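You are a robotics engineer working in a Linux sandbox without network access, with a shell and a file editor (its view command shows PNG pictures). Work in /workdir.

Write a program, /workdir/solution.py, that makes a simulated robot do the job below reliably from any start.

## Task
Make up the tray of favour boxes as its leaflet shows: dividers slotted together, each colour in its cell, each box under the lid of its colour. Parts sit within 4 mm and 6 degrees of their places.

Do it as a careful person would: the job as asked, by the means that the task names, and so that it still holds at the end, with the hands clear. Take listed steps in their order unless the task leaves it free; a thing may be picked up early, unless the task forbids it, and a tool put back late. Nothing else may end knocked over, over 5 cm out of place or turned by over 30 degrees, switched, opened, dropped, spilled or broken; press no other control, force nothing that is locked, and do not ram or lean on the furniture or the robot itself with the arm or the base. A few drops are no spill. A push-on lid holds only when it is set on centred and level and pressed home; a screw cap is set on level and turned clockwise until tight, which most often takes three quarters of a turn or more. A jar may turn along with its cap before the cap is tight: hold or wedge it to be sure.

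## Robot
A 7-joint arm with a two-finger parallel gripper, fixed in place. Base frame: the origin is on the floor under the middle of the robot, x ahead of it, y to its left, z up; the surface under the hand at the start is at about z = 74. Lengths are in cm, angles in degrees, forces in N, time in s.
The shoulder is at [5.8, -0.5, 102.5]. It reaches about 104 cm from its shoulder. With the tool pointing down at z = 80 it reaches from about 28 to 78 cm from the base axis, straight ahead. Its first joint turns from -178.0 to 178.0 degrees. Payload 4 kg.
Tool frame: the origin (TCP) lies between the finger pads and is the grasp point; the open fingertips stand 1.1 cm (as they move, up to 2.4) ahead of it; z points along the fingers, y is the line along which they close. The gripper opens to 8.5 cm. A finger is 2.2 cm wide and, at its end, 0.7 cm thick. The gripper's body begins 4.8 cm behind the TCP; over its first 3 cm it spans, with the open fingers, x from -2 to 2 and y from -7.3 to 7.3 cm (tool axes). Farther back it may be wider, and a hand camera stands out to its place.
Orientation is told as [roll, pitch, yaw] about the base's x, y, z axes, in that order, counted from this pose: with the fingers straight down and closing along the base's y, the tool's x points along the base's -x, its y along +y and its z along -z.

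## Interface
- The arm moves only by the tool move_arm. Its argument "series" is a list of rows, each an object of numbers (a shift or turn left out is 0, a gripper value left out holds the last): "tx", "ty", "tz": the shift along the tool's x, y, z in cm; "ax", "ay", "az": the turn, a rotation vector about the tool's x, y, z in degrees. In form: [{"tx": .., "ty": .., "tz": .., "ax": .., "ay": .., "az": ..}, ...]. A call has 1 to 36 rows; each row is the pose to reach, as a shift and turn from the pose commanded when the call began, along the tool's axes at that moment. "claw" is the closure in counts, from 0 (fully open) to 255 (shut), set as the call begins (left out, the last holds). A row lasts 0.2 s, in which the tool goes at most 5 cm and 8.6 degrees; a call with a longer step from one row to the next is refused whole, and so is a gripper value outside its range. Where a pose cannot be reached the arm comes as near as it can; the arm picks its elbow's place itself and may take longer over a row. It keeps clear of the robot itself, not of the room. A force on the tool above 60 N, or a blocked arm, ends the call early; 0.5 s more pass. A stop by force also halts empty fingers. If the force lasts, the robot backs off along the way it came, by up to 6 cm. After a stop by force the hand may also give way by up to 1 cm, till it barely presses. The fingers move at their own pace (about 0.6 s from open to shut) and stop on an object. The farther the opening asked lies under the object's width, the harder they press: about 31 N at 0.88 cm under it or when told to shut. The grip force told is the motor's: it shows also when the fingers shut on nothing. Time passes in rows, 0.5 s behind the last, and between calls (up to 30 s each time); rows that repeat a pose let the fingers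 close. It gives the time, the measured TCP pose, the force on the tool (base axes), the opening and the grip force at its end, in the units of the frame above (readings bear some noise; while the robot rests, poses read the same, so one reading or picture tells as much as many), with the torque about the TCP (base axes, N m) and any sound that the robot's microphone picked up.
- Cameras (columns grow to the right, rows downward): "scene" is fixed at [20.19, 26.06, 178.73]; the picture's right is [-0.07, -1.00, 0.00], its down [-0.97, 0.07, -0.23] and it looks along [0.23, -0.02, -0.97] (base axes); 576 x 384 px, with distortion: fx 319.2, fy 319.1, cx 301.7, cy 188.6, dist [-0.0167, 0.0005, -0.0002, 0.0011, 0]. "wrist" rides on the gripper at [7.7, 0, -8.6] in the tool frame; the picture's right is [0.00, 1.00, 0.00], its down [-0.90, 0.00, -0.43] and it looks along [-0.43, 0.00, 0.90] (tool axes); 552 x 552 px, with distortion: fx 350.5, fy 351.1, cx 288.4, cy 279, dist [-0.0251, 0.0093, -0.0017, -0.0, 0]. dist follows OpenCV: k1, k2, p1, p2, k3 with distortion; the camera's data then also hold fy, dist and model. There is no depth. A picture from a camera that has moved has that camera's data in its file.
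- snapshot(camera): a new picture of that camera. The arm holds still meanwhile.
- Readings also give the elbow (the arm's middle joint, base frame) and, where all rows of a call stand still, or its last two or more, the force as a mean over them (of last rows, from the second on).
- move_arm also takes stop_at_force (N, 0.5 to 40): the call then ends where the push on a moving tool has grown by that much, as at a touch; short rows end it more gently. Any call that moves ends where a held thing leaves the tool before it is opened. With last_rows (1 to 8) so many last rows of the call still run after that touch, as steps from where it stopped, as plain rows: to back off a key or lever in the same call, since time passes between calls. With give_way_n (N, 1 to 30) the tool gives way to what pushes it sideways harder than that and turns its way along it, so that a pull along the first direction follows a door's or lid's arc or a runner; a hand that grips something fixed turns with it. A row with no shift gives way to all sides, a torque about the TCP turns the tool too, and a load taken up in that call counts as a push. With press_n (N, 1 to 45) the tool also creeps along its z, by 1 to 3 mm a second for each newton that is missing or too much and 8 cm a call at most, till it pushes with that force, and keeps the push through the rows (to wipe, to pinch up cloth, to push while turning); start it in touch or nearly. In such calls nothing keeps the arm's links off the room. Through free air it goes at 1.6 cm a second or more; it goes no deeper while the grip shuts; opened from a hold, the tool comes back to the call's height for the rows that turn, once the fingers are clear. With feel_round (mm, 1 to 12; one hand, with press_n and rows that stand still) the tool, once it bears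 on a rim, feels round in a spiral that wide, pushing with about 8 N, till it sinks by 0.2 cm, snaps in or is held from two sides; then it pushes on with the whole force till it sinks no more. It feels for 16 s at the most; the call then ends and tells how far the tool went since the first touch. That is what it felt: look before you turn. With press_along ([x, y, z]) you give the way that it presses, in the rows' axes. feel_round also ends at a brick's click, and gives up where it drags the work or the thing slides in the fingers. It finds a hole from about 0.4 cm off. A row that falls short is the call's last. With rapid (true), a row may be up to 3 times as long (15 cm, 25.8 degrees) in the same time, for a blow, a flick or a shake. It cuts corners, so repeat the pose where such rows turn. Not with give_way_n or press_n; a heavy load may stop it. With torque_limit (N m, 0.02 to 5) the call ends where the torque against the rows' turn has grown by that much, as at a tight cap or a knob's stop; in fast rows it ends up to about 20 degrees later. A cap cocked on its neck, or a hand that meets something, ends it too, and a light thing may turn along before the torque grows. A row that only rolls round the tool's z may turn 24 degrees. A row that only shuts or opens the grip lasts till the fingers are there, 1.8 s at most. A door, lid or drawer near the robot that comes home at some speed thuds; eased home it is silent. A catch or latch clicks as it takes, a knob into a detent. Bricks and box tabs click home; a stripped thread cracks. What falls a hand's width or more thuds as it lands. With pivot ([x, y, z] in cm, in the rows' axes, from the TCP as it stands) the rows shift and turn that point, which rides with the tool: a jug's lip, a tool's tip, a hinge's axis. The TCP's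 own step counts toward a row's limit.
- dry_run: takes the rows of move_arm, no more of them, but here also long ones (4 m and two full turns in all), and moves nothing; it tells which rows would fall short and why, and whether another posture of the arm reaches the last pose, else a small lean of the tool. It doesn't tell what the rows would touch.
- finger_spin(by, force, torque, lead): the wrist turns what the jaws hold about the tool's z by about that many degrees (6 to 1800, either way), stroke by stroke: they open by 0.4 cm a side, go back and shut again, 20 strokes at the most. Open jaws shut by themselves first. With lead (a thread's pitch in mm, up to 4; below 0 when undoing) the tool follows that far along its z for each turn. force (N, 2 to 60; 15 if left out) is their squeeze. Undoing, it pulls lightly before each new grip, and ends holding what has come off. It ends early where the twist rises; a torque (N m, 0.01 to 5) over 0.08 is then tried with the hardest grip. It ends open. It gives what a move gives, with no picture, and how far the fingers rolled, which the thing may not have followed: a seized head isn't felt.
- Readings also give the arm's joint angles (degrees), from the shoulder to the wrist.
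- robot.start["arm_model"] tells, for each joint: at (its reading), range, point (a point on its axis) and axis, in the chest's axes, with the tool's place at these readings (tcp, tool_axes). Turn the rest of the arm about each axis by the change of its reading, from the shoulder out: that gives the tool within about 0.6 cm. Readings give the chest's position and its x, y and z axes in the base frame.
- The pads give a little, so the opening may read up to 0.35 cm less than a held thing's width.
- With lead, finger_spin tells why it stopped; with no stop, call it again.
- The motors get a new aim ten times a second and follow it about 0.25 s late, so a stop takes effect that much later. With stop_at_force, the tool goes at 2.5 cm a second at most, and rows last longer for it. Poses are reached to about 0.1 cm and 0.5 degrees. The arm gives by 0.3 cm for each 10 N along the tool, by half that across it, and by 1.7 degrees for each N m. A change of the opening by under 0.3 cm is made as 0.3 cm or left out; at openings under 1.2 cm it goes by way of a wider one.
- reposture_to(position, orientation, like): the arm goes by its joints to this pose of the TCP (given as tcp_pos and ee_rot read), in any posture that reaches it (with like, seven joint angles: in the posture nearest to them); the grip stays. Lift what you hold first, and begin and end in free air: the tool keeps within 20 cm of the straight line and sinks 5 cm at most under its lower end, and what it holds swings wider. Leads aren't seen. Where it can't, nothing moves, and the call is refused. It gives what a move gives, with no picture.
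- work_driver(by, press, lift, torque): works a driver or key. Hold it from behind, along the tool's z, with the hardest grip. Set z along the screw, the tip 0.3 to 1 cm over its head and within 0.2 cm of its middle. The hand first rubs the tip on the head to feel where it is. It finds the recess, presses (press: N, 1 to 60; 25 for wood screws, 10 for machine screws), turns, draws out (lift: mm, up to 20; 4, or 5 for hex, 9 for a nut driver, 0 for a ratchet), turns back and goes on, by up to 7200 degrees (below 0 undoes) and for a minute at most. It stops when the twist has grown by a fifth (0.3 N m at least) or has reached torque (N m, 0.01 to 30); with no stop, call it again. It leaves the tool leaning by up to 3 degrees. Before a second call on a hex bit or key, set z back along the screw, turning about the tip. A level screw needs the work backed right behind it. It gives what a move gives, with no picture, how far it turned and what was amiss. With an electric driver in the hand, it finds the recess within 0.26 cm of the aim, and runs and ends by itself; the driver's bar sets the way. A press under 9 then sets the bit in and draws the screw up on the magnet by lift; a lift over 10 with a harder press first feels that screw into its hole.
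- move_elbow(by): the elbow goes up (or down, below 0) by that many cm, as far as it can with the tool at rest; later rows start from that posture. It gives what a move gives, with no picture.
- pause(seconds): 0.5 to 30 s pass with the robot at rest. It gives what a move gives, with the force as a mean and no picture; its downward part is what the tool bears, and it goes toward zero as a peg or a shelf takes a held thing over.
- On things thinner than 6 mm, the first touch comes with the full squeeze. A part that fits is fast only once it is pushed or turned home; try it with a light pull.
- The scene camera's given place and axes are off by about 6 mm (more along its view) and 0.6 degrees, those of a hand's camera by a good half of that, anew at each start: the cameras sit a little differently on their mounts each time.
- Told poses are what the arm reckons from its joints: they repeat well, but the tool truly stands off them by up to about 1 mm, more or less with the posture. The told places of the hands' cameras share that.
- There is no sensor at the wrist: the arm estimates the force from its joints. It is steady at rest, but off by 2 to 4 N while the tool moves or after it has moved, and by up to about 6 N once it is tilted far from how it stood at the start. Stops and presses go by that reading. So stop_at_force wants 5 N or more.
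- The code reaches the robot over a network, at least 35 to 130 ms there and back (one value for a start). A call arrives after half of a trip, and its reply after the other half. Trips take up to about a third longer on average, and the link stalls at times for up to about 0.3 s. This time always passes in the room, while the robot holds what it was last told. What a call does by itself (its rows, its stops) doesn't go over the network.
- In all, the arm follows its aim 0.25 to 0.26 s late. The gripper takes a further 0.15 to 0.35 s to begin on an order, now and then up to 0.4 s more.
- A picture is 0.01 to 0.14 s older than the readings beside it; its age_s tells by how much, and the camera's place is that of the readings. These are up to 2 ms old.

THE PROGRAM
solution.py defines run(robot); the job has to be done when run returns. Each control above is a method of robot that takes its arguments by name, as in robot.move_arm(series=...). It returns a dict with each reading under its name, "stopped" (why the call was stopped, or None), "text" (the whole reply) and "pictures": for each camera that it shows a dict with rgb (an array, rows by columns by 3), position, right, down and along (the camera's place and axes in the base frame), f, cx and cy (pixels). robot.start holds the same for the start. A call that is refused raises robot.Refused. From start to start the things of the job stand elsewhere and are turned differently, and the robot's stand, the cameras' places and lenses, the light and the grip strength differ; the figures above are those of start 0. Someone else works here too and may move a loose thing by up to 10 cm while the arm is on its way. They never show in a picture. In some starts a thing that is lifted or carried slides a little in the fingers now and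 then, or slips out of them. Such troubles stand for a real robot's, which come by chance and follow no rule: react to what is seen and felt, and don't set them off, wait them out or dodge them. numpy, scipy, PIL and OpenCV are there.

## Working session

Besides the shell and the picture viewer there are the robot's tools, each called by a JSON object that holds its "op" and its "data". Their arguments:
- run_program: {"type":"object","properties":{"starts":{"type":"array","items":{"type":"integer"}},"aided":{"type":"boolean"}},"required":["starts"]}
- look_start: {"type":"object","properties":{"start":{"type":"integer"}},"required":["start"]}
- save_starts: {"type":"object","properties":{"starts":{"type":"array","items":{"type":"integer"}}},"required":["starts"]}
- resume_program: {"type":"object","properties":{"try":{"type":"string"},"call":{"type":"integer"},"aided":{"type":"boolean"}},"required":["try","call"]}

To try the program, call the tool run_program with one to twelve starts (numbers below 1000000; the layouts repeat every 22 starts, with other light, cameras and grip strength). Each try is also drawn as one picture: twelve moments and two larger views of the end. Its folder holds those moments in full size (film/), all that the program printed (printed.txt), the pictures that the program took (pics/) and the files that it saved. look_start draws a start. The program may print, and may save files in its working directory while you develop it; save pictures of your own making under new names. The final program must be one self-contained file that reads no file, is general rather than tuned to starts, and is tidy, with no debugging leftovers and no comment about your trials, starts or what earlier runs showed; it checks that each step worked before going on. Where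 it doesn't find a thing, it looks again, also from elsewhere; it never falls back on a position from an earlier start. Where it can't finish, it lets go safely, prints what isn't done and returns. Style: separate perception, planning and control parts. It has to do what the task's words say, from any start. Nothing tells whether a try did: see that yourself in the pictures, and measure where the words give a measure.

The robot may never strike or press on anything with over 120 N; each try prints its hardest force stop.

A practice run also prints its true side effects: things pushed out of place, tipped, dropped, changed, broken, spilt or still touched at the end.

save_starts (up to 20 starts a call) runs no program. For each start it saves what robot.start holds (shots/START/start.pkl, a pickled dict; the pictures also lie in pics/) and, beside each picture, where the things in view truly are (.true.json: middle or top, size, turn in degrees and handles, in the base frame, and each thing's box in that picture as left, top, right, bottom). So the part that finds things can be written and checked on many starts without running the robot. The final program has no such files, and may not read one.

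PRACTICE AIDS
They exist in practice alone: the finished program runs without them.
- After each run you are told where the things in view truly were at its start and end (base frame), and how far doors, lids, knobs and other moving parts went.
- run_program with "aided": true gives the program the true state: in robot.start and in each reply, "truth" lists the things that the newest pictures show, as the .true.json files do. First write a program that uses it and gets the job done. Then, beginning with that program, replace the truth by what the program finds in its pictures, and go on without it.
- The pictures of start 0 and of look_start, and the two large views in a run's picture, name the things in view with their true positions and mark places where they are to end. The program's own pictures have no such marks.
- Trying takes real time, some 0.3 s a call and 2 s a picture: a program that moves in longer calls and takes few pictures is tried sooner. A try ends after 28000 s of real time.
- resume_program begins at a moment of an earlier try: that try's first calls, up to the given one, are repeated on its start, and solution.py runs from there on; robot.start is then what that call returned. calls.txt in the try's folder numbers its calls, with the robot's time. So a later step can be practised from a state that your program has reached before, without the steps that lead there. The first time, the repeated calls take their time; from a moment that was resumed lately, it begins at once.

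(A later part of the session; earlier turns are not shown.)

```bash
cd /workdir && ls src dev && wc -l src/*.py && cat src/a_model.py src/b_vision.py
```

```text
dev:
ba0.py
build.sh
cases.py
ev.py
hooks.py
leaf0.py
lib.py
main_chaos.py
main_drop.py
main_exp.py
main_job.py
main_survey.py
moved.py
ortho0.py
show.py
slides.py
t1.py
t10.py
t11.py
t12.py
t13.py
t14.py
t15.py
t16.py
t17.py
t18.py
t2.py
t3.py
t4.py
t5.py
t6.py
t7.py
t8.py
t9.py
trace.py

src:
a_model.py
b_vision.py
c_detect.py
c_fallen.py
d_world.py
e_plan.py
f_control.py
g_job.py
   347 src/a_model.py
   187 src/b_vision.py
   222 src/c_detect.py
   197 src/c_fallen.py
   240 src/d_world.py
   462 src/e_plan.py
   122 src/f_control.py
   342 src/g_job.py
  2119 total
"""Makes up a tray of favour boxes: dividers, six boxes and their lids, as the leaflet shows.

The parts of the program, in order: the kit's and the hand's geometry, perception, planning,
control, and the job itself. Lengths are in cm, angles in degrees, all in the base frame.
"""
import collections
import contextlib
import copy
import functools
import itertools

import cv2
import numpy as np
from scipy.optimize import linear_sum_assignment
from scipy.spatial import cKDTree
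from scipy.spatial.transform import Rotation

# ======================================================================================
# Geometry
# ======================================================================================

TABLE_Z = 74.0
SHOULDER = np.array([6.0, 0.0, 102.5])
UP = np.array([0.0, 0.0, 1.0])
TOOL_DOWN = np.diag([-1.0, 1.0, -1.0])
FULL_OPENING = 8.5
CAMERA_IN_TOOL = np.array([7.7, 0.0, -8.6])    # roughly; good enough to aim it
SIGHT_LINE = np.array([-0.18, 0.0, 0.98])    # through the middle of what the hand leaves free
COLOURS = ("red", "yellow", "green", "pink", "blue", "white")
DIVIDERS = ("long divider", "first short divider", "second short divider")
BOXES, LIDS = (tuple(f"{colour} {kind}" for colour in COLOURS) for kind in ("box", "lid"))

TRAY_LENGTH, TRAY_WIDTH, TRAY_HEIGHT, TRAY_WALL = 16.5, 11.05, 2.5, 0.25
BOX_SIDE, BOX_HEIGHT, CARD = 4.8, 4.0, 0.15
LID_SIDE, LID_HEIGHT = 5.2, 1.6
LID_SEAT = 2.65    # of a lid's lower edge, over its box's foot
LONG_LENGTH, SHORT_LENGTH, DIVIDER_HEIGHT, DIVIDER_THICKNESS = 15.8, 10.37, 2.2, 0.4
CELL_PITCH, SLOT_WIDTH, SLOT_MOUTH = 5.46, 0.5, 0.9
RACK_PITCH, RACK_FLOOR, RACK_TOP = 3.8, 1.0, 1.5
LEAFLET_WIDTH, LEAFLET_HEIGHT, LEAFLET_SLOPE, LEAFLET_FOOT = 41.3, 29.5, 60.0, 1.2


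def turn(axis, degrees):
    return Rotation.from_euler(axis, degrees, degrees=True).as_matrix()


def wrap(angle, period=360.0):
    return (angle + period / 2) % period - period / 2


def unit(vector):
    return vector / np.maximum(np.linalg.norm(vector, axis=-1, keepdims=True), 1e-9)


def bearing(vector):
    return float(np.degrees(np.arctan2(vector[1], vector[0])))


def angle_between(a, b):
    return float(np.degrees(np.arccos(np.clip(unit(a) @ unit(b), -1, 1))))


class Pose:
    """A rigid transform: axes R (as columns) and origin t."""

    def __init__(self, t=(0, 0, 0), R=np.eye(3)):
        self.t, self.R = np.array(t, float), np.array(R, float)

    @staticmethod
    def flat(x, y, z, yaw=0.0):
        return Pose((x, y, z), turn("z", yaw))

    def __matmul__(self, other):
        return Pose(self.R @ other.t + self.t, self.R @ other.R)

    def inverse(self):
        return Pose(-self.R.T @ self.t, self.R.T)

    def apply(self, points):
        return np.asarray(points, float) @ self.R.T + self.t

    def local(self, points):
        return (np.asarray(points, float) - self.t) @ self.R

    def shifted(self, shift):
        return Pose(self.t + shift, self.R)

    def raised(self, height):
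        return self.shifted(height * UP)

    def backed(self, distance):
        """Drawn back along its own z."""
        return self.shifted(-distance * self.R[:, 2])

    def turned(self, axis, degrees):
        return Pose(self.t, self.R @ turn(axis, degrees))

    def angle_to(self, other):
        return float(np.degrees(Rotation.from_matrix(self.R.T @ other.R).magnitude()))

    @property
    def yaw(self):
        return bearing(self.R[:, 0])

    @property
    def tilt(self):
        return angle_between(self.R[:, 2], UP)


def block(x0, x1, y0, y1, z0, z1):
    return [[min(x0, x1), min(y0, y1), min(z0, z1)], [max(x0, x1), max(y0, y1), max(z0, z1)]]


def outline(length, width, z, inset=0.0):
    """The four sides of a level rectangle, each stopping `inset` short of the corners."""
    x, y = length / 2, width / 2
    return ([((inset - x, s * y, z), (x - inset, s * y, z)) for s in (-1, 1)]
            + [((s * x, inset - y, z), (s * x, y - inset, z)) for s in (-1, 1)])


def uprights(length, width, z0, z1):
    return [((i * length / 2, j * width / 2, z0), (i * length / 2, j * width / 2, z1))
            for i in (-1, 1) for j in (-1, 1)]


def walls(length, width, z0, z1, thickness):
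    x, y = length / 2, width / 2
    return ([block(-x, x, s * y, s * (y - thickness), z0, z1) for s in (-1, 1)]
            + [block(s * x, s * (x - thickness), -y, y, z0, z1) for s in (-1, 1)])


def wall_points(length, width, heights):
    return [np.add(a, np.subtract(b, a) * k) for z in heights
            for a, b in outline(length, width, z) for k in (0.15, 0.32, 0.5, 0.68, 0.85)]


def face_points(length, width, z, count=4):
    return [(x, y, z) for x in np.linspace(-length / 2, length / 2, count)
            for y in np.linspace(-width / 2, width / 2, count)]


SIDE_EDGE = 0.4    # the weight of edges that show well only on a part that has fallen over


class Shape:
    """A part, with its origin under its middle: solid blocks, sampled edges and colour probes.

    `edges` holds (segments, weight) pairs; edges of weight 1 show best while the part stands upright.
    """

    def __init__(self, size, blocks, edges=(), probes=None, spacing=0.3):
        self.size = np.array(size, float)
        self.blocks = np.array(blocks, float)
        self.probes = {name: np.array(points, float) for name, points in (probes or {}).items()}
        samples = []
        segments = [(segment, weight) for group, weight in edges for segment in group]
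        for segment, weight in segments:
            a, b = np.array(segment, float)
            length = np.linalg.norm(b - a)
            count = max(3, int(min(length / spacing, 24)))
            margin = min(0.2 / length, 0.35)
            samples += [np.r_[a + (b - a) * k, (b - a) / length, weight]
                        for k in np.linspace(margin, 1 - margin, count)]
        samples = np.array(samples).reshape(-1, 7)
        self.points, self.tangents = samples[:, :3], samples[:, 3:6]
        self.weights = samples[:, 6]
        self.segments = [segment for segment, _ in segments]
        self.corners = np.array([corner for low, high in self.blocks for corner in itertools.product(*zip(low, high))])

    def cloud(self):
        """Points all through the blocks, too close together for a finger to pass between them."""
        spacing = max(0.4, self.size[0] / 35)
        return np.array([point for low, high in self.blocks for point in itertools.product(
            *(np.linspace(a, b, int(np.ceil((b - a) / spacing)) + 1) for a, b in zip(low, high)))])

    def wire(self):
        """Points close together on every edge of the part itself, those of the blocks included."""
        lines = [(a, b) for a, b in self.segments if a[2] <= self.corners[:, 2].max()]
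        for low, high in self.blocks:
            corners = np.array(list(itertools.product(*zip(low, high))))
            lines += [(a, b) for a, b in itertools.combinations(corners, 2) if np.count_nonzero(a - b) == 1]
        return np.vstack([np.linspace(a, b, int(np.linalg.norm(np.subtract(b, a)) / 0.12) + 2) for a, b in lines])


def open_box_shape(length, width, height, wall, probes):
    inner = (length - 2 * wall, width - 2 * wall)
    blocks = walls(length, width, 0, height, wall)
    blocks.append(block(-length / 2, length / 2, -width / 2, width / 2, 0, wall))
    edges = [(outline(length, width, height) + outline(*inner, height), 1.0),
             (outline(length, width, 0) + uprights(length, width, 0, height), SIDE_EDGE),
             (outline(*inner, wall), 0.15)]
    return Shape((length, width, height), blocks, edges, probes)


def lid_shape():
    side, top, inner = LID_SIDE, LID_HEIGHT, LID_SIDE - 2 * CARD
    blocks = walls(side, side, 0, top, CARD)
    blocks.append(block(-side / 2, side / 2, -side / 2, side / 2, top - CARD, top))
    edges = [(outline(side, side, top), 1.0),
             (outline(3.93, 3.93, top, 0.3) + outline(3.67, 3.67, top, 0.2), 0.7),
             (outline(side, side, 0) + outline(inner, inner, 0) + uprights(side, side, 0, top), SIDE_EDGE),
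             (outline(inner, inner, top - CARD), 0.15)]
    ring = [(0.33 * np.cos(a), 0.33 * np.sin(a), top) for a in np.arange(8) * np.pi / 4]
    paint = wall_points(2.5, 2.5, [top, top - CARD]) + wall_points(side, side, [top / 2])
    return Shape((side, side, top), blocks, edges, {"paint": paint, "emblem": ring})


def divider_shape(length, slots, slots_up):
    half, y, top = length / 2, DIVIDER_THICKNESS / 2, DIVIDER_HEIGHT
    mouth, back = (top, 0.0) if slots_up else (0.0, top)
    cuts = [-half] + [x + s * SLOT_WIDTH / 2 for x in slots for s in (-1, 1)] + [half]
    blocks = [block(-half, half, -y, y, back, top / 2)]
    blocks += [block(a, b, -y, y, top / 2, mouth) for a, b in zip(cuts[::2], cuts[1::2])]
    lips = [-half] + [x + s * SLOT_MOUTH / 2 for x in slots for s in (-1, 1)] + [half]
    along = {back: [((-half, s * y, back), (half, s * y, back)) for s in (-1, 1)],
             mouth: [((a, s * y, mouth), (b, s * y, mouth))
                     for a, b in zip(lips[::2], lips[1::2]) for s in (-1, 1)]}
    ends = {z: [((x, -y, z), (x, y, z)) for x in (-half, half)] for z in (0.0, top)}
    slot_lips = [((x, -y, mouth), (x, y, mouth)) for x in lips[1:-1]]
    slot_sides = [((x, s * y, top / 2), (x, s * y, 0.8 * mouth + 0.1 * top)) for x in cuts[1:-1] for s in (-1, 1)]
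    slot_ends = [((a, s * y, top / 2), (b, s * y, top / 2)) for a, b in zip(cuts[1::2], cuts[2::2]) for s in (-1, 1)]
    edges = [(along[top] + ends[top], 1.0),
             (along[0.0] + ends[0.0] + slot_lips + slot_sides + slot_ends + uprights(length, 2 * y, 0, top), SIDE_EDGE)]
    spots = [x for x in np.linspace(0.6 - half, half - 0.6, 14) if min(abs(x - np.array(slots))) > 0.6]
    probes = {"paint": [(x, 0, top) for x in spots] + [(x, s * y, 1.5) for x in spots for s in (-1, 1)]}
    return Shape((length, 2 * y, top), blocks, edges, probes)


def rack_shape():
    rails = [(k * RACK_PITCH + s * 0.25, k * RACK_PITCH + s) for k in (-1, 0, 1) for s in (-1, 1)]
    tops = [k * RACK_PITCH + s * DIVIDER_THICKNESS / 2 for k in (-1, 0, 1) for s in (-1, 1)]
    blocks = [block(-4.5, 4.5, -5.35, 5.35, 0, RACK_FLOOR)]
    blocks += [block(-4.5, 4.5, a, b, RACK_FLOOR, RACK_TOP) for a, b in rails]
    edges = [(outline(9, 10.7, RACK_FLOOR), 1.0), (outline(9, 10.7, 0), 0.4),
             ([((-4.5, b, RACK_TOP), (4.5, b, RACK_TOP)) for _, b in rails], 0.4),
             ([((x, a, RACK_TOP), (x, b, RACK_TOP)) for a, b in rails for x in (-4.5, 4.5)], 0.4),
             ([((-5, y, RACK_FLOOR + DIVIDER_HEIGHT), (5, y, RACK_FLOOR + DIVIDER_HEIGHT)) for y in tops], 0.7)]
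    paint = [(x, y, RACK_FLOOR) for x in np.linspace(-4, 4, 7) for y in (-5.05, -1.9, 1.9, 5.05)]
    return Shape((9, 10.7, RACK_FLOOR), blocks, edges, {"paint": paint})


def leaflet_shape():
    """The board, with its origin in the middle of its lower edge and y running up its slope."""
    x, low = LEAFLET_WIDTH / 2, -LEAFLET_FOOT
    lines = [((-x, y, 0), (x, y, 0)) for y in np.linspace(low, LEAFLET_HEIGHT, 20)]
    return Shape((LEAFLET_WIDTH, LEAFLET_HEIGHT, 0), [block(-x, x, low, LEAFLET_HEIGHT, -0.5, 0)], [(lines, 1.0)])


BOX = open_box_shape(BOX_SIDE, BOX_SIDE, BOX_HEIGHT, CARD, {
    "paint": wall_points(BOX_SIDE, BOX_SIDE, (1.2, 2.2, 3.2)) + face_points(3.4, 3.4, 0),
    "rim": wall_points(BOX_SIDE - CARD, BOX_SIDE - CARD, [BOX_HEIGHT]),
    "lining": wall_points(BOX_SIDE - 2 * CARD, BOX_SIDE - 2 * CARD, (1.2, 2.6)) + face_points(3, 3, CARD)})
TRAY = open_box_shape(TRAY_LENGTH, TRAY_WIDTH, TRAY_HEIGHT, TRAY_WALL, {
    "paint": face_points(14, 9, TRAY_WALL, 6) + wall_points(TRAY_LENGTH, TRAY_WIDTH, [1.4])})
LID = lid_shape()
LONG = divider_shape(LONG_LENGTH, (-CELL_PITCH / 2, CELL_PITCH / 2), slots_up=True)
SHORT = divider_shape(SHORT_LENGTH, (0.0,), slots_up=False)
RACK = rack_shape()
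LEAFLET = leaflet_shape()


class Body:
    """A shape at a pose."""

    def __init__(self, shape, pose):
        self.shape, self.pose = shape, pose

    @property
    def middle(self):
        return self.pose.apply([0, 0, self.shape.size[2] / 2])

    def points(self):
        return self.pose.apply(self.shape.points)

    def weights(self):
        weights = self.shape.weights
        return weights if self.pose.tilt < 10 else np.where(weights == SIDE_EDGE, 1.0, weights)

    def corners(self):
        return self.pose.apply(self.shape.corners)

    def cloud(self):
        return self.pose.apply(self.shape.cloud)

    def carried(self, motion):
        return Body(self.shape, motion @ self.pose)

    def hides(self, points, eye, margin):
        """Which points lie behind this body (grown by the margin), as seen from the eye."""
        start = self.pose.local(points)[:, None]
        ray = self.pose.local(eye) - start
        ray[np.abs(ray) < 1e-9] = 1e-9
        a = (self.shape.blocks[:, 0] - margin - start) / ray
        b = (self.shape.blocks[:, 1] + margin - start) / ray
        enter, leave = np.minimum(a, b).max(2), np.maximum(a, b).min(2)
        return ((enter < leave) & (leave > 0) & (enter < 1)).any(1)

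    def distance(self, points):
        """The least distance from this body to any of the points (below 0 if one is inside)."""
        local = self.pose.local(points)[:, None]
        outside = np.maximum(self.shape.blocks[:, 0] - local, local - self.shape.blocks[:, 1])
        depth = np.minimum(outside.max(2), 0)
        return float((np.linalg.norm(np.maximum(outside, 0), axis=2) + depth).min(initial=np.inf))


def shape_of(name):
    kinds = {"tray": TRAY, "rack": RACK, "box": BOX, "lid": LID, "divider": LONG if "long" in name else SHORT}
    return kinds[name.split()[-1]]


def paint_of(name):
    return name.split()[0] if shape_of(name) in (BOX, LID) else "brown"


def symmetry(shape):
    return 90 if shape in (BOX, LID) else 180


def lying(shape, R):
    """The shape's pose when it is turned by R and touches the plane z = 0, with its middle over the origin."""
    middle = R @ (0, 0, shape.size[2] / 2)
    return Pose((-middle[0], -middle[1], -(shape.corners @ R[2]).min()), R)


def fingertip_reach(opening):
    """How far the fingertips stand ahead of the TCP: the fingers swing on parallel links."""
    return 1.05 + 0.955 * (np.sqrt(5.715 ** 2 - (opening / 2 - 0.49) ** 2) - 4.304)


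def finger_blocks(opening):
    tip, y = fingertip_reach(opening), opening / 2
    blocks = []
    for s in (-1, 1):
        blocks += [block(-1.1, 1.1, s * y, s * (y + 0.75), tip - 3.9, tip),
                   block(-1.1, 1.1, s * y, s * (y + 1.45), tip - 3.9, tip - 1.3),
                   block(-1.95, 1.95, s * (y - 0.1), s * (y + 3.2), tip - 6.5, tip - 3.5)]
    return blocks


@functools.lru_cache(maxsize=256)
def hand_shape(opening, whole=False):
    blocks = finger_blocks(opening) + [block(-2, 2, -7.3, 7.3, -9, -4.4)]
    if whole:
        blocks += [block(-5, 11, -5.5, 5.5, -17, -6.5), block(-5.5, 5.5, -5.5, 5.5, -36, -8)]
    return Shape((0, 0, 0), blocks)


# ======================================================================================
# Perception: pictures, and fitting a shape's edges to them
# ======================================================================================

EDGE_NOISE = 0.7    # px for one edge sample; large, because the samples of an edge err together
RESTING = (3.0, 3.0, 0.01, 0.02, 0.02, 20.0)    # how free a pose is: x, y, z, then the turns


def told_camera(picture):
    u, _, vt = np.linalg.svd(np.array([picture[k] for k in ("right", "down", "along")]).T)
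    return Pose(picture["position"], u @ vt)


class View:
    """One picture with its camera; `mount` corrects the camera's told place and axes."""

    def __init__(self, picture, hand=None, mount=np.zeros(6)):
        self.told = told_camera(picture)
        self.focal = np.array([picture["f"], picture.get("fy", picture["f"])])
        self.centre = np.array([picture["cx"], picture["cy"]])
        self.distortion = np.array(picture.get("dist", np.zeros(5)), float)
        self.rgb = cv2.GaussianBlur(picture["rgb"].astype(np.float32), (0, 0), 0.6)
        self.size = np.array(self.rgb.shape[1::-1])
        smooth = cv2.blur(self.rgb, (5, 1))
        self.grain = float(np.median(np.linalg.norm(smooth[1:] - smooth[:-1], axis=2)))
        self.hand = hand
        self.set_mount(mount)

    def set_mount(self, mount):
        self.camera = self.told @ Pose(mount[:3], Rotation.from_rotvec(mount[3:], degrees=True).as_matrix())

    def project(self, points):
        local = self.camera.local(points)
        depth = np.maximum(local[..., 2], 1e-3)
        x, y = np.clip(local[..., 0] / depth, -2, 2), np.clip(local[..., 1] / depth, -2, 2)
        k1, k2, p1, p2, k3 = self.distortion
        r = x * x + y * y
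        scale = 1 + r * (k1 + r * (k2 + r * k3))
        return np.stack([x * scale + 2 * p1 * x * y + p2 * (r + 2 * x * x),
                         y * scale + p1 * (r + 2 * y * y) + 2 * p2 * x * y], -1) * self.focal + self.centre

    def sensitivity(self, points, normals):
        """Pixels moved along each normal for each cm that its point moves (one 3-vector a point)."""
        base = self.project(points)
        return np.stack([((self.project(points + 0.01 * axis) - base) * normals).sum(1) * 100
                         for axis in np.eye(3)], 1)

    def framed(self, pixels, border):
        return ((pixels > border) & (pixels < self.size - 1 - border)).all(-1)

    def sample(self, pixels):
        pixels = pixels.astype(np.float32)
        return cv2.remap(self.rgb, pixels[..., 0], pixels[..., 1], cv2.INTER_CUBIC,
                         borderMode=cv2.BORDER_REPLICATE)

    def shows(self, points, body=None, others=()):
        """Which points are in the picture and not behind their own body, the others or the hand."""
        seen = self.framed(self.project(points), 5)
        screens = [(other, 0.04) for other in others] + [(body, -0.004), (self.hand, 0.1)]
        for screen, margin in screens:
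            if screen is not None and seen.any():
                seen[seen] = ~screen.hides(points[seen], self.camera.t, margin)
        return seen

    def colours(self, body, probe, others=()):
        """The colours at those of a body's probes that face the camera well enough."""
        points = body.pose.apply(body.shape.probes[probe])
        seen = self.shows(points, body, others)
        if probe == "paint":
            for shift in 0.012 * np.linalg.norm(body.middle - self.camera.t) * self.camera.R.T[:2]:
                seen &= ~body.hides(points, self.camera.t + 8 * shift, -0.004)
                seen &= ~body.hides(points, self.camera.t - 8 * shift, -0.004)
        return self.sample(self.project(points[seen])[None])[0] if seen.any() else np.zeros((0, 3))


class Trace:
    """The picture's gradient across every visible edge sample of a body."""

    def __init__(self, view, body, others, reach):
        shape = body.shape
        points = body.points()
        pixels = view.project(points)
        ahead = view.project(points + 0.01 * shape.tangents @ body.pose.R.T) - pixels
        scale = view.focal[0] / np.linalg.norm(points - view.camera.t, axis=1)
        long_enough = np.linalg.norm(ahead, axis=1) * 100 > 0.2 * scale
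        self.view = view
        self.index = np.flatnonzero(view.shows(points, body, others) & long_enough)
        self.pixels = pixels[self.index]
        self.weights = body.weights()[self.index]
        tangents = unit(ahead[self.index])
        self.normals = tangents[:, ::-1] * [1, -1]
        steps = np.arange(-2 * np.ceil(reach) - 1, 2 * np.ceil(reach) + 2) / 2
        self.steps = steps[1:-1]
        self.gradient = np.zeros((0, len(self.steps)))
        if len(self.index):
            line = self.pixels[:, None] + steps[:, None] * self.normals[:, None]
            profile = np.mean([view.sample(line + k * tangents[:, None]) for k in (-2, -1, 0, 1, 2)], 0)
            self.gradient = np.linalg.norm(profile[:, 2:] - profile[:, :-2], axis=2)

    def nearest_edges(self, spread):
        """For each sample: the offset (px) of the likeliest edge nearby, and whether there is one."""
        g, steps = self.gradient, self.steps
        peak = (g[:, 1:-1] >= g[:, :-2]) & (g[:, 1:-1] > g[:, 2:])
        peak &= g[:, 1:-1] > max(3.0, 2.5 * self.view.grain)
        merit = peak * np.sqrt(g[:, 1:-1]) * np.exp(-0.5 * (steps[1:-1] / spread) ** 2)
        row, best = np.arange(len(g)), merit.argmax(1) + 1
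        before, at, after = g[row, best - 1], g[row, best], g[row, best + 1]
        fraction = 0.25 * (before - after) / np.minimum(before - 2 * at + after, -1e-6)
        return steps[best] + np.clip(fraction, -0.5, 0.5), peak.any(1)


def pose_jacobian(view, body, index, normals, frame):
    """Pixels along the normals per cm of shift and per degree of turn, in the given frame."""
    points = body.pose.apply(body.shape.points[index])
    rate = view.sensitivity(points, normals)
    return np.c_[rate @ frame.R, np.radians(np.cross(points - frame.t, rate) @ frame.R)]


def displaced(body, step, frame):
    spin = Rotation.from_rotvec(frame.R @ step[3:], degrees=True).as_matrix()
    pose = Pose(spin @ (body.pose.t - frame.t) + frame.t + frame.R @ step[:3], spin @ body.pose.R)
    return Body(body.shape, pose)


def search(view, body, ranges, others=(), frame=None):
    """The best match of the body's edges on a grid of displacements: ranges are {freedom: reach}."""
    frame = frame or Pose(body.middle)
    trace = Trace(view, body, others, 1)
    if len(trace.index) < 8:
        return body
    jacobian = pose_jacobian(view, body, trace.index, trace.normals, frame)[:, list(ranges)]
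    swing = np.abs(jacobian) * list(ranges.values())
    trace = Trace(view, body, others, min(swing.sum(1).max() + 1, 70))
    counts = np.clip(np.ceil(swing.max(0) / 0.9), 1, 11)
    grid = np.array(list(itertools.product(*[np.linspace(-r, r, 2 * int(n) + 1)
                                             for r, n in zip(ranges.values(), counts)])))
    coarseness = max((swing.max(0) / counts).max(), 1.0)
    strength = (trace.gradient / (trace.gradient + 6 + 4 * view.grain)).astype(np.float32)
    strength = cv2.dilate(strength, np.ones((1, 2 * int(coarseness - 0.5) + 1)))
    strength -= 0.5 * cv2.blur(strength, (int(12 * coarseness) + 1, 1))
    column = np.rint((grid @ jacobian.T - trace.steps[0]) * 2).astype(np.int32)
    column = np.clip(column, 0, len(trace.steps) - 1)
    merit = strength[np.arange(len(strength)), column] @ trace.weights
    merit -= 0.01 * trace.weights.sum() * ((grid / list(ranges.values())) ** 2).sum(1)
    step = np.zeros(6)
    step[list(ranges)] = grid[merit.argmax()]
    body = displaced(body, step, frame)
    if coarseness > 1.3:
        return search(view, body, {k: 1.6 * r / n for (k, r), n in zip(ranges.items(), counts)}, others, frame)
    return body


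def refine(views, body, freedom=RESTING, others=(), frame=None):
    """Robust least-squares fit of the body's edges; `freedom` is the spread allowed about its pose."""
    frame = frame or Pose(body.middle)
    prior = 1 / np.square(freedom)
    total = np.zeros(6)
    fitted = body
    for spread in (1.5, 1.0, 0.8):
        traces = [trace for trace in (Trace(view, fitted, others, 3) for view in views) if len(trace.index)]
        if not traces:
            break
        jacobian = np.vstack([pose_jacobian(t.view, fitted, t.index, t.normals, frame) for t in traces])
        offset, found = (np.concatenate(part) for part in zip(*[t.nearest_edges(spread) for t in traces]))
        weight = np.concatenate([t.weights for t in traces]) * found / EDGE_NOISE ** 2
        step = np.zeros(6)
        for _ in range(4):
            robust = weight / (1 + ((offset - jacobian @ step) / (0.55 * spread)) ** 2)
            step = np.linalg.solve(jacobian.T @ (jacobian * robust[:, None]) + np.diag(prior),
                                   jacobian.T @ (robust * offset) - prior * total)
        total += step
        fitted = displaced(body, total, frame)
    return fitted


def support(view, body, others=()):
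    """How well the picture bears a body out: (share of its visible edges found, share of it in view)."""
    trace = Trace(view, body, others, 3)
    main = body.shape.weights == 1
    in_view = main[trace.index].sum() / main.sum()
    if len(trace.index) < 8:
        return 0.0, in_view
    offset, found = trace.nearest_edges(1.0)
    hit = found & (np.abs(offset) < 0.9)
    return float(np.average(hit, weights=trace.weights ** 2)), in_view
```

```bash
cd /workdir && cat src/c_detect.py src/c_fallen.py
```

```text
# ======================================================================================
# Perception: finding the parts and telling their colours
# ======================================================================================


class Plan:
    """A picture redrawn as a map of one level plane."""

    def __init__(self, view, height, middle, radius, cell):
        self.middle, self.cell, self.height = np.array(middle[:2], float), cell, height
        self.half = int(radius / cell)
        axis = np.arange(-self.half, self.half + 1) * cell
        x, y = np.meshgrid(axis + self.middle[0], axis + self.middle[1])
        points = np.dstack([x, y, np.full_like(x, height)])
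        self.rgb = view.sample(view.project(points))
        coarse = points[::3, ::3]
        valid = view.shows(coarse.reshape(-1, 3)).reshape(coarse.shape[:2]).astype(np.uint8)
        valid = cv2.resize(valid, x.shape[::-1], interpolation=cv2.INTER_NEAREST)
        self.valid = cv2.erode(valid, np.ones((5, 5))).astype(np.float32)

    def place(self, column, row, yaw=0.0):
        offset = turn("z", yaw)[:2, :2] @ (np.array([column, row]) - self.half) * self.cell
        return self.middle + offset

    def turned(self, image, yaw):
        matrix = cv2.getRotationMatrix2D((self.half, self.half), yaw, 1)
        return cv2.warpAffine(image, matrix, image.shape[1::-1])


def shifted(image, right, down):
    return cv2.warpAffine(image, np.float32([[1, 0, -right], [0, 1, -down]]), image.shape[1::-1])


def rectangles(view, length, width, height, middle, radius, count):
    """Places (x, y, yaw) where a level rectangle of that size may lie, the likeliest first."""
    cell = max(0.03 * width, 0.11, radius / 190)
    plan = Plan(view, height, middle, radius, cell)
    smooth = cv2.GaussianBlur(plan.rgb, (0, 0), 0.8)
    gx, gy = (cv2.Sobel(smooth, cv2.CV_32F, dx, 1 - dx, scale=1 / 4) for dx in (1, 0))
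    xx, yy, xy = ((a * b).sum(2) for a, b in ((gx, gx), (gy, gy), (gx, gy)))
    energy = np.sqrt(xx + yy) + 1e-3
    gain = plan.valid / (energy * (energy + 5 + 3 * view.grain))
    cos2, sin2 = (xx - yy) * gain, 2 * xy * gain
    best = np.zeros(xx.shape, np.float32)
    best_yaw = np.zeros(xx.shape, np.float32)
    step = 5 if length < 8 else 2.5
    for yaw in np.arange(0, 90, step):
        angle = np.radians(2 * yaw)
        across = plan.turned(cos2 * np.float32(np.cos(angle)) + sin2 * np.float32(np.sin(angle)), yaw)
        across = np.sign(across) * np.maximum(np.abs(across) - 0.15, 0)
        for a, b, extra in ((length, width, 0), (width, length, 90))[:1 + (length != width)]:
            ends = cv2.blur(np.maximum(across, 0), (1, max(int(0.85 * b / cell), 1)))
            sides = cv2.blur(np.maximum(-across, 0), (max(int(0.85 * a / cell), 1), 1))
            four = [shifted(ends, s * a / 2 / cell, 0) for s in (-1, 1)]
            four += [shifted(sides, 0, s * b / 2 / cell) for s in (-1, 1)]
            score = plan.turned(np.prod(np.array(four) + 0.06, 0), -yaw)
            best_yaw[score > best] = yaw + extra
            best = np.maximum(best, score)
    peaks = (best == cv2.dilate(best, np.ones((7, 7)))) & (best > 0.2 ** 4)
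    rows, columns = np.nonzero(peaks)
    order = np.argsort(-best[rows, columns])[:count]
    return [(*plan.place(columns[k], rows[k]), float(best_yaw[rows[k], columns[k]])) for k in order]


# Paints against the bare table, on a face that looks up: log(R/G), log(B/G), log brightness.
PAINTS = {"red": (0.99, 0.07, -0.85), "yellow": (0.22, -1.14, -0.35), "green": (-0.55, -0.41, -0.8),
          "pink": (0.39, 0.09, -0.08), "blue": (-0.32, 0.62, -0.72), "white": (0.0, 0.0, 0.15),
          "brown": (0.24, -0.37, -0.5)}


def tint(rgb, white):
    level = np.log((np.maximum(rgb, 0) + 6) / (white + 6))
    return np.stack([level[..., 0] - level[..., 1], level[..., 2] - level[..., 1], level.mean(-1)], -1)


def table_colour(view, middle, radius):
    """The colour of the bare table round a place: the cooler, brighter part of what lies there."""
    angles = np.radians(np.arange(0, 360, 6))
    ring = np.vstack([np.c_[middle[0] + r * np.cos(angles), middle[1] + r * np.sin(angles),
                            np.full(len(angles), TABLE_Z)] for r in (radius + 1.5, radius + 3, radius + 5)])
    ring = ring[view.shows(ring)]
    colours = view.sample(view.project(ring)[None])[0] if len(ring) > 10 else view.rgb[::9, ::9].reshape(-1, 3)
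    colours = colours[colours.min(1) >= np.percentile(colours.min(1), 35)]
    order = np.argsort(colours[:, 2] / (colours[:, 0] + 1))
    return np.median(colours[order[int(0.4 * len(order)):int(0.9 * len(order)) + 1]], 0)


def paint_misfit(tints, paint, faintest=0.7, shade=0.0):
    """How unlike a paint the tints are (about 1 is near); blur and shade make a paint look fainter."""
    hue, brightness = np.array(PAINTS[paint][:2]), PAINTS[paint][2] - shade
    strength = np.clip(tints[..., :2] @ hue / max(hue @ hue, 1e-6), faintest, 1.25)
    off_hue = np.linalg.norm(tints[..., :2] - strength[..., None] * hue, axis=-1)
    off_brightness = np.maximum(np.abs(tints[..., 2] - brightness) - 0.22, 0)
    return np.hypot(off_hue / (0.06 + 0.06 * np.linalg.norm(hue)), off_brightness / 0.15)


def appearance(view, body, others=()):
    """(paint, misfit): the paint that a body placed here would have, and how badly the colours fit."""
    white = table_colour(view, body.middle, np.hypot(*body.shape.size[:2]) / 2)
    tints = {probe: tint(view.colours(body, probe, others), white) for probe in body.shape.probes}
    paint = tints["paint"]
    if body.shape not in (BOX, LID):
        if len(paint) < 4:
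            return "brown", np.inf
        paint[:, 2] = PAINTS["brown"][2]
        return "brown", float(np.percentile(paint_misfit(paint, "brown", 0.6), 75))
    side_share = 0.3 if body.shape is BOX or body.pose.tilt > 45 else 0.1
    if len(paint) >= 5:
        misfits = {c: np.percentile(paint_misfit(paint, c, 0.7 - side_share, side_share), 60) for c in COLOURS}
    elif len(tints.get("rim", ())) >= 5:
        misfits = {c: np.median(paint_misfit(tints["rim"], c, 0.25)) + 0.5 for c in COLOURS}
    else:
        return None, np.inf
    colour = min(misfits, key=misfits.get)
    misfit = misfits[colour]
    if len(tints.get("lining", ())) >= 4:
        lining, hue = tints["lining"], np.array(PAINTS[colour][:2])
        glow = np.clip(lining[:, :2] @ hue / max(hue @ hue, 1e-6), 0, 0.25)[:, None] * hue
        misfit = max(misfit, np.percentile(np.linalg.norm(lining[:, :2] - glow, axis=1), 70) / 0.07,
                     (np.median(lining[:, 2]) + 0.25) / 0.05)
    if len(tints.get("emblem", ())) >= 4 and colour not in ("yellow", "white"):
        contrast = np.linalg.norm(tints["emblem"] - np.median(paint, 0), axis=1)
        misfit = max(misfit, (0.3 - np.percentile(contrast, 75)) / 0.07)
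    return colour, float(misfit)


class Sighting:
    """A body found in a picture, with its paint and how well the picture bears it out."""

    def __init__(self, view, body, others=()):
        self.view, self.body = view, body
        self.support, self.in_view = support(view, body, others)
        self.colour, self.misfit = appearance(view, body, others)
        self.merit = self.support - 0.06 * self.misfit - 0.2 * (1 - self.in_view)

    @property
    def sound(self):
        return self.support > 0.5 and self.misfit < 2.2 and self.in_view > 0.4


def track(view, body, reach, others=(), freedom=RESTING, turn_reach=4.0):
    """The body fitted anew within `reach` of where it was."""
    return refine([view], search(view, body, {0: reach, 1: reach, 5: turn_reach}, others), freedom, others)


def overlap(a, b):
    """Whether two bodies would stand in each other's place."""
    gap = np.linalg.norm(a.middle[:2] - b.middle[:2])
    return gap < 0.42 * (min(a.shape.size[:2]) + min(b.shape.size[:2]))


def find_standing(view, shapes, middle, radius, freedom=RESTING):
    """Sightings of the given shapes standing on the table, the best first, none in another's place."""
    sightings = []
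    for shape in shapes:
        count = 14 if shape in (BOX, LID) else 3
        reach, turns = (1.2, (0, 90)) if shape is RACK else (0.3, (0,))
        for x, y, yaw in rectangles(view, *shape.size[:2], TABLE_Z + shape.size[2], middle, radius, count):
            for body in (Body(shape, Pose.flat(x, y, TABLE_Z, yaw + extra)) for extra in turns):
                if appearance(view, body)[1] < 4:
                    sightings.append(Sighting(view, track(view, body, reach, freedom=freedom)))
    kept = []
    for sighting in sorted((s for s in sightings if s.sound), key=lambda s: -s.merit):
        if not any(overlap(sighting.body, other.body) for other in kept):
            kept.append(sighting)
    return kept


def find_racked(view, rack):
    """Sightings of the dividers that stand in the rack's grooves."""
    sightings = []
    for groove in (-1, 0, 1):
        pose = rack.pose @ Pose((0, groove * RACK_PITCH, RACK_FLOOR))
        for shape in (LONG, SHORT):
            body = Body(shape, pose)
            body = search(view, body, {0: 1.2, 1: 0.15, 5: 1.0}, [rack], Pose(body.middle, pose.R))
            sighting = Sighting(view, refine([view], body, others=[rack]), [rack])
            ends = sighting.body.pose.apply([(s * (shape.size[0] / 2 - 0.3), 0, DIVIDER_HEIGHT) for s in (-1, 1)])
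            ends = tint(view.sample(view.project(ends)[None])[0], table_colour(view, rack.middle, 8))
            if sighting.sound and sighting.support > 0.6 and (ends[:, 1] < -0.12).all():
                sightings.append(sighting)
                break
    return sightings


def read_leaflet(view, middle, facing):
    """(merit, the leaflet's pose, its colour plan) from the panel that shows the tray from above.

    The panel's six squares are sought on the leaflet's slope, for every place and heading.
    """
    pitch, panel = 2.97, (14.9, 6.15)
    rise, run = np.sin(np.radians(LEAFLET_SLOPE)), np.cos(np.radians(LEAFLET_SLOPE))
    white = table_colour(view, middle, 6)
    spots = [(du, dv) for du in (-0.55, 0.55) for dv in (-0.55, 0.55)]
    fits = {}
    for v in sorted({row * pitch + dv for row in (0.5, -0.5) for _, dv in spots}):
        plan = Plan(view, TABLE_Z + LEAFLET_FOOT + (panel[1] + v) * rise, middle, 36, 0.3)
        tints = tint(plan.rgb, white)
        fits[v] = np.dstack([np.exp(-0.1 * paint_misfit(tints, c, 0.5, 0.15) ** 2) * plan.valid for c in COLOURS])
    best = (0.0, None, None)
    for yaw in facing + np.arange(-48, 49, 3):
        axes = turn("z", yaw)[:2, :2] / plan.cell
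        cells = np.array([np.min([shifted_channels(fits[row * pitch + dv],
                                                   axes @ (column * pitch + du, (row * pitch + dv) * run))
                                  for du, dv in spots], 0) for row in (0.5, -0.5) for column in (-1, 0, 1)])
        score = cells.max(0).mean(-1) * cells.max(-1).mean(0)
        row, column = np.unravel_index(score.argmax(), score.shape)
        if score[row, column] > best[0]:
            foot = plan.place(column, row) - turn("z", yaw)[:2, :2] @ (panel[0], panel[1] * run)
            chosen = cells[:, row, column]
            picks = linear_sum_assignment(-chosen)[1]
            merit = float(score[row, column]) if chosen[np.arange(6), picks].min() > 0.25 else 0.0
            if merit > best[0]:
                pose = Pose((*foot, TABLE_Z + LEAFLET_FOOT), turn("z", yaw) @ turn("x", LEAFLET_SLOPE))
                best = (merit, pose, [COLOURS[k] for k in picks])
    return best


def shifted_channels(image, shift):
    return np.roll(image, np.rint(-shift[::-1]).astype(int), (0, 1))


# ======================================================================================
# Perception: a fallen part, lying any way round and on anything
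# ======================================================================================

FREE = (1.0, 1.0, 1.0, 10.0, 10.0, 10.0)
CUBE_TURNS = Rotation.create_group("O").as_matrix()
DIRECTION_BINS = 8


class Template:
    """A thinned-out shape about its middle, with a table of what shows from each direction."""

    def __init__(self, shape, rng):
        body = Body(shape, Pose((0, 0, -shape.size[2] / 2)))
        edges = np.flatnonzero(shape.weights >= SIDE_EDGE)
        edges = edges[np.linspace(0, len(edges) - 1, 80).astype(int)]
        probes = [(point, name == "lining") for name in ("paint", "lining") for point in shape.probes.get(name, ())]
        probes = [probes[k] for k in rng.permutation(len(probes))[:36]]
        self.points = np.float32(body.pose.apply([*shape.points[edges], *(point for point, _ in probes)]))
        self.tangents = np.float32(shape.tangents[edges])
        self.lining = np.array([lining for _, lining in probes], int)
        self.directions = np.float32(unit(rng.normal(size=(300, 3))))
        self.visible = np.array([~body.hides(self.points, 30 * d, -0.004) for d in self.directions])
        self.corners = np.array(list(itertools.product(*zip(-shape.size / 2, shape.size / 2))))
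        self.levers = np.sqrt((shape.size ** 2).sum() - shape.size ** 2) / 2


class Evidence:
    """What one picture holds of a lost part: edges that no known body explains, and the part's colours."""

    def __init__(self, view, known, paint, middle):
        self.view = view
        self.free = self.beside_hand()
        smooth = cv2.GaussianBlur(view.rgb, (0, 0), 0.7)
        gx, gy = (cv2.Sobel(smooth, cv2.CV_32F, dx, 1 - dx, scale=1 / 8) for dx in (1, 0))
        xx, yy, xy = ((a * b).sum(2) for a, b in ((gx, gx), (gy, gy), (gx, gy)))
        angle, strength = np.arctan2(2 * xy, xx - yy) / 2, 30 * np.sqrt(xx + yy)
        least = 30 * max(2.5, 1.5 * view.grain)
        edges = cv2.Canny(np.int16(strength * np.cos(angle)), np.int16(strength * np.sin(angle)),
                          least, 1.6 * least, L2gradient=True) > 0
        edges &= self.free & ~self.explained(known)
        along = np.degrees(angle) + 90
        self.distance = np.array([
            cv2.distanceTransform(np.uint8(~edges | (np.abs(wrap(along - k * 180 / DIRECTION_BINS, 180)) > 18)),
                                  cv2.DIST_L2, 3) for k in range(DIRECTION_BINS)])
        tints = tint(smooth, table_colour(view, middle, 8))
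        tints[..., 2] = np.clip(tints[..., 2], PAINTS[paint][2] - 0.4, PAINTS[paint][2])
        misfits = (paint_misfit(tints, paint, 0.5, 0.2), np.linalg.norm(tints[..., :2], axis=2) / 0.1)
        self.colours = np.float32([1 / (1 + (misfit / 2.5) ** 4) for misfit in misfits])

    def beside_hand(self):
        view = self.view
        taken = np.zeros(view.rgb.shape[:2], np.uint8)
        for corners in view.hand.corners().reshape(-1, 8, 3):
            cv2.fillConvexPoly(taken, cv2.convexHull(np.int32(view.project(corners))), 1)
        taken[[0, -1]] = taken[:, [0, -1]] = 1
        return cv2.dilate(taken, np.ones((7, 7))) == 0

    def explained(self, known):
        view = self.view
        drawn = np.zeros(view.rgb.shape[:2], np.uint8)
        for body in known:
            points = body.pose.apply(body.shape.wire)
            if view.framed(view.project(points), 0).any():
                column, row = np.int32(view.project(points[view.shows(points, body, neighbours(body, known))]) + 0.5).T
                drawn[row, column] = 1
        return cv2.dilate(drawn, np.ones((3, 3))) > 0

    def pixels(self, local):
        """The rows and columns of points that are given in the camera's axes, and their directions."""
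        view = self.view
        ray = local[..., :2] / local[..., 2:]
        bent = ray * (1 + np.float32(view.distortion[0]) * np.minimum((ray * ray).sum(-1, keepdims=True), 2))
        pixels = np.clip(bent * np.float32(view.focal) + np.float32(view.centre + 0.5), 0, np.float32(view.size - 1))
        return pixels[..., 1].astype(np.int32), pixels[..., 0].astype(np.int32), ray

    def hint(self, points):
        """How likely each point lies on an edge of the part."""
        row, column, _ = self.pixels(self.view.camera.local(points))
        near_colour = cv2.dilate(self.colours[0], np.ones((5, 5)))
        likely = near_colour[row, column] / (1 + (self.distance.min(0)[row, column] / 3) ** 2)
        return np.where(self.free[row, column], likely, 0.3)

    def rate(self, template, R, t, spread):
        """For many poses at once: [edges found, edges in view, colours right, colours in view]."""
        camera, count = self.view.camera, len(template.tangents)
        R, t = np.float32(camera.R.T @ R), np.float32(camera.local(t))
        seen = template.visible[(-np.einsum("nji,nj->ni", R, t) @ template.directions.T).argmax(1)]
        row, column, ray = self.pixels(template.points @ R.transpose(0, 2, 1) + t[:, None])
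        seen &= self.free[row, column]
        tangent = template.tangents @ R.transpose(0, 2, 1)
        tangent = tangent[..., :2] - ray[:, :count] * tangent[..., 2:]
        way = np.rint(np.arctan2(tangent[..., 1], tangent[..., 0]) * (DIRECTION_BINS / np.pi)).astype(np.int32)
        found = 1 / (1 + (self.distance[way % DIRECTION_BINS, row[:, :count], column[:, :count]] / spread) ** 2)
        right = self.colours[template.lining, row[:, count:], column[:, count:]]
        return np.array([(found * seen[:, :count]).sum(1), seen[:, :count].sum(1),
                         (right * seen[:, count:]).sum(1), seen[:, count:].sum(1)])


def rate_poses(evidence, template, R, t, spread):
    """How well each pose of the part's middle fits all the pictures."""
    parts = [sum(e.rate(template, R[k:k + 3000], t[k:k + 3000], spread) for e in evidence)
             for k in range(0, len(t), 3000)]
    found, edges, right, colours = np.concatenate(parts, 1)
    lowest = t[:, 2] + (R[:, 2] @ template.corners.T).min(1) - TABLE_Z
    plausible = 1 / (1 + (np.minimum(lowest, 0) / 0.4) ** 2 + (np.maximum(lowest - 4.6, 0) / 0.4) ** 2)
    return found / (edges + 12 * len(evidence)) * (0.2 + right / (colours + 1)) * plausible


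def guess_poses(evidence, template, middle, reach, rng, count=50000):
    """Random poses that put an edge of the part on a likely point; half of them lie level."""
    points = np.r_[middle[:2], TABLE_Z] + rng.uniform((-reach, -reach, 0), (reach, reach, 7), (300000, 3))
    hints = np.prod([0.05 + e.hint(points) for e in evidence], 0)
    anchors = points[rng.choice(len(points), count, p=hints ** 2 / (hints ** 2).sum())]
    R = Rotation.from_quat(rng.normal(size=(count, 4))).as_matrix()
    level = count // 2
    R[:level] = turn("z", rng.uniform(0, 360, (level, 1))) @ CUBE_TURNS[rng.integers(24, size=level)]
    marks = template.points[rng.integers(len(template.tangents), size=count)]
    return R, anchors - np.einsum("nij,nj->ni", R, marks)


def climb(evidence, template, R, t, rng, stages=((8, 400), (5, 250), (3, 120), (2, 50), (1.5, 20))):
    """Improves the best poses by random steps; each stage is (spread in px, poses kept)."""
    for spread, kept in stages:
        merit = rate_poses(evidence, template, R, t, spread)
        best = np.argsort(-merit)[:kept]
        R, t, merit = R[best], t[best], merit[best]
        for _ in range(6):
            steps = rng.normal(size=(10 * len(t), 6)) * 0.1 * spread * rng.uniform(0.2, 1, (10 * len(t), 1))
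            parents = np.repeat(R, 10, 0)
            stretch = np.maximum(template.corners.max(0) / 2.5, 1)
            new_t = np.repeat(t, 10, 0) + np.einsum("nij,nj->ni", parents, steps[:, :3] * stretch)
            new_R = parents @ Rotation.from_rotvec(steps[:, 3:] / template.levers).as_matrix()
            new_merit = rate_poses(evidence, template, new_R, new_t, spread)
            pick = new_merit.reshape(-1, 10).argmax(1) + 10 * np.arange(len(t))
            better = new_merit[pick] > merit
            R[better], t[better], merit[better] = new_R[pick[better]], new_t[pick[better]], new_merit[pick[better]]
    best = np.argsort(-merit)
    return R[best], t[best]


def credit_of(body, evidence, known):
    """How well all the pictures together bear out a body of the lost part's colours (1 is perfect)."""
    hits = total = right = colours = 0.0
    for e in evidence:
        trace = Trace(e.view, body, known, 3)
        if len(trace.index):
            offset, found = trace.nearest_edges(1.0)
            column, row = np.int32(trace.pixels + 0.5).T
            own = 0.6 + 0.4 * (e.distance[:, row, column].min(0) < 1.5)
            hits += (trace.weights ** 2 * own) @ (found & (np.abs(offset) < 1.0))
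            total += (trace.weights ** 2).sum()
        for layer, probe in enumerate(("paint", "lining")):
            points = body.pose.apply(body.shape.probes.get(probe, np.zeros((0, 3))))
            column, row = np.int32(e.view.project(points[e.view.shows(points, body, known)]) + 0.5).T
            right, colours = right + e.colours[layer, row, column].sum(), colours + len(row)
    sunk = -min([body.corners()[:, 2].min() - TABLE_Z, 0] + [other.distance(body.points()) for other in known])
    return hits / (total + 0.25 * len(body.shape.points)) * (right + 1) / (colours + 2) - 0.5 * max(sunk - 0.15, 0)


def slot_contrast(views, body, known):
    """How much the places of a divider's slots differ from the faces beside them."""
    slots, height = ((-CELL_PITCH / 2, CELL_PITCH / 2), 1.75) if body.shape is LONG else ((0.0,), 0.45)
    total = 0.0
    for view, x, y in itertools.product(views, slots, (-DIVIDER_THICKNESS / 2, DIVIDER_THICKNESS / 2)):
        points = body.pose.apply([(x + dx, y, height) for dx in (-0.9, -0.15, 0, 0.15, 0.9)])
        if view.shows(points[[0, -1]], body, known).all():
            colours = view.sample(view.project(points)[None])[0]
            total += np.linalg.norm(colours[1:-1] - colours[[0, -1]].mean(0), axis=1).max()
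    return total


def find_fallen(views, shape, paint, middle, reach, known):
    """(credit, body): the likeliest pose of a lost part within reach of a place."""
    rng = np.random.default_rng(0)
    template = Template(shape, rng)
    evidence = [Evidence(view, known, paint, middle) for view in views]
    R, t = climb(evidence, template, *guess_poses(evidence, template, middle, reach, rng), rng)
    alike = [Q for Q in CUBE_TURNS if np.abs(np.abs(Q) @ shape.size - shape.size).max() < 1]
    faces = {tuple(np.rint(Q[:, 2])): Q for Q in alike}.values()
    starts = [(R[k], t[k]) for k in range(len(t)) if (np.linalg.norm(t[:k] - t[k], axis=1) > 0.7).all()][:3]
    rated = []
    for (R, t), Q in itertools.product(starts, faces):
        R, t = climb(evidence, template, np.array([R @ Q] * 5), np.array([t] * 5), rng, ((4, 5), (2, 5), (1.2, 5)))
        body = Body(shape, Pose(t[0], R[0]) @ Pose((0, 0, -shape.size[2] / 2)))
        near = neighbours(body, known)
        body = refine(views, body, FREE, near)
        rated.append((credit_of(body, evidence, near), body))
    note('fallen', *[f'{c:.2f}' for c, _ in rated])
    credit, body = max(rated, key=lambda pair: pair[0])
    if shape in (LONG, SHORT):
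        flipped = Body(shape, body.pose @ Pose((0, 0, DIVIDER_HEIGHT), turn("x", 180)))
        note('slots', *[round(slot_contrast(views, b, neighbours(b, known))) for b in (body, flipped)])
        body = max((body, flipped), key=lambda b: slot_contrast(views, b, neighbours(b, known)))
    return credit, body
```

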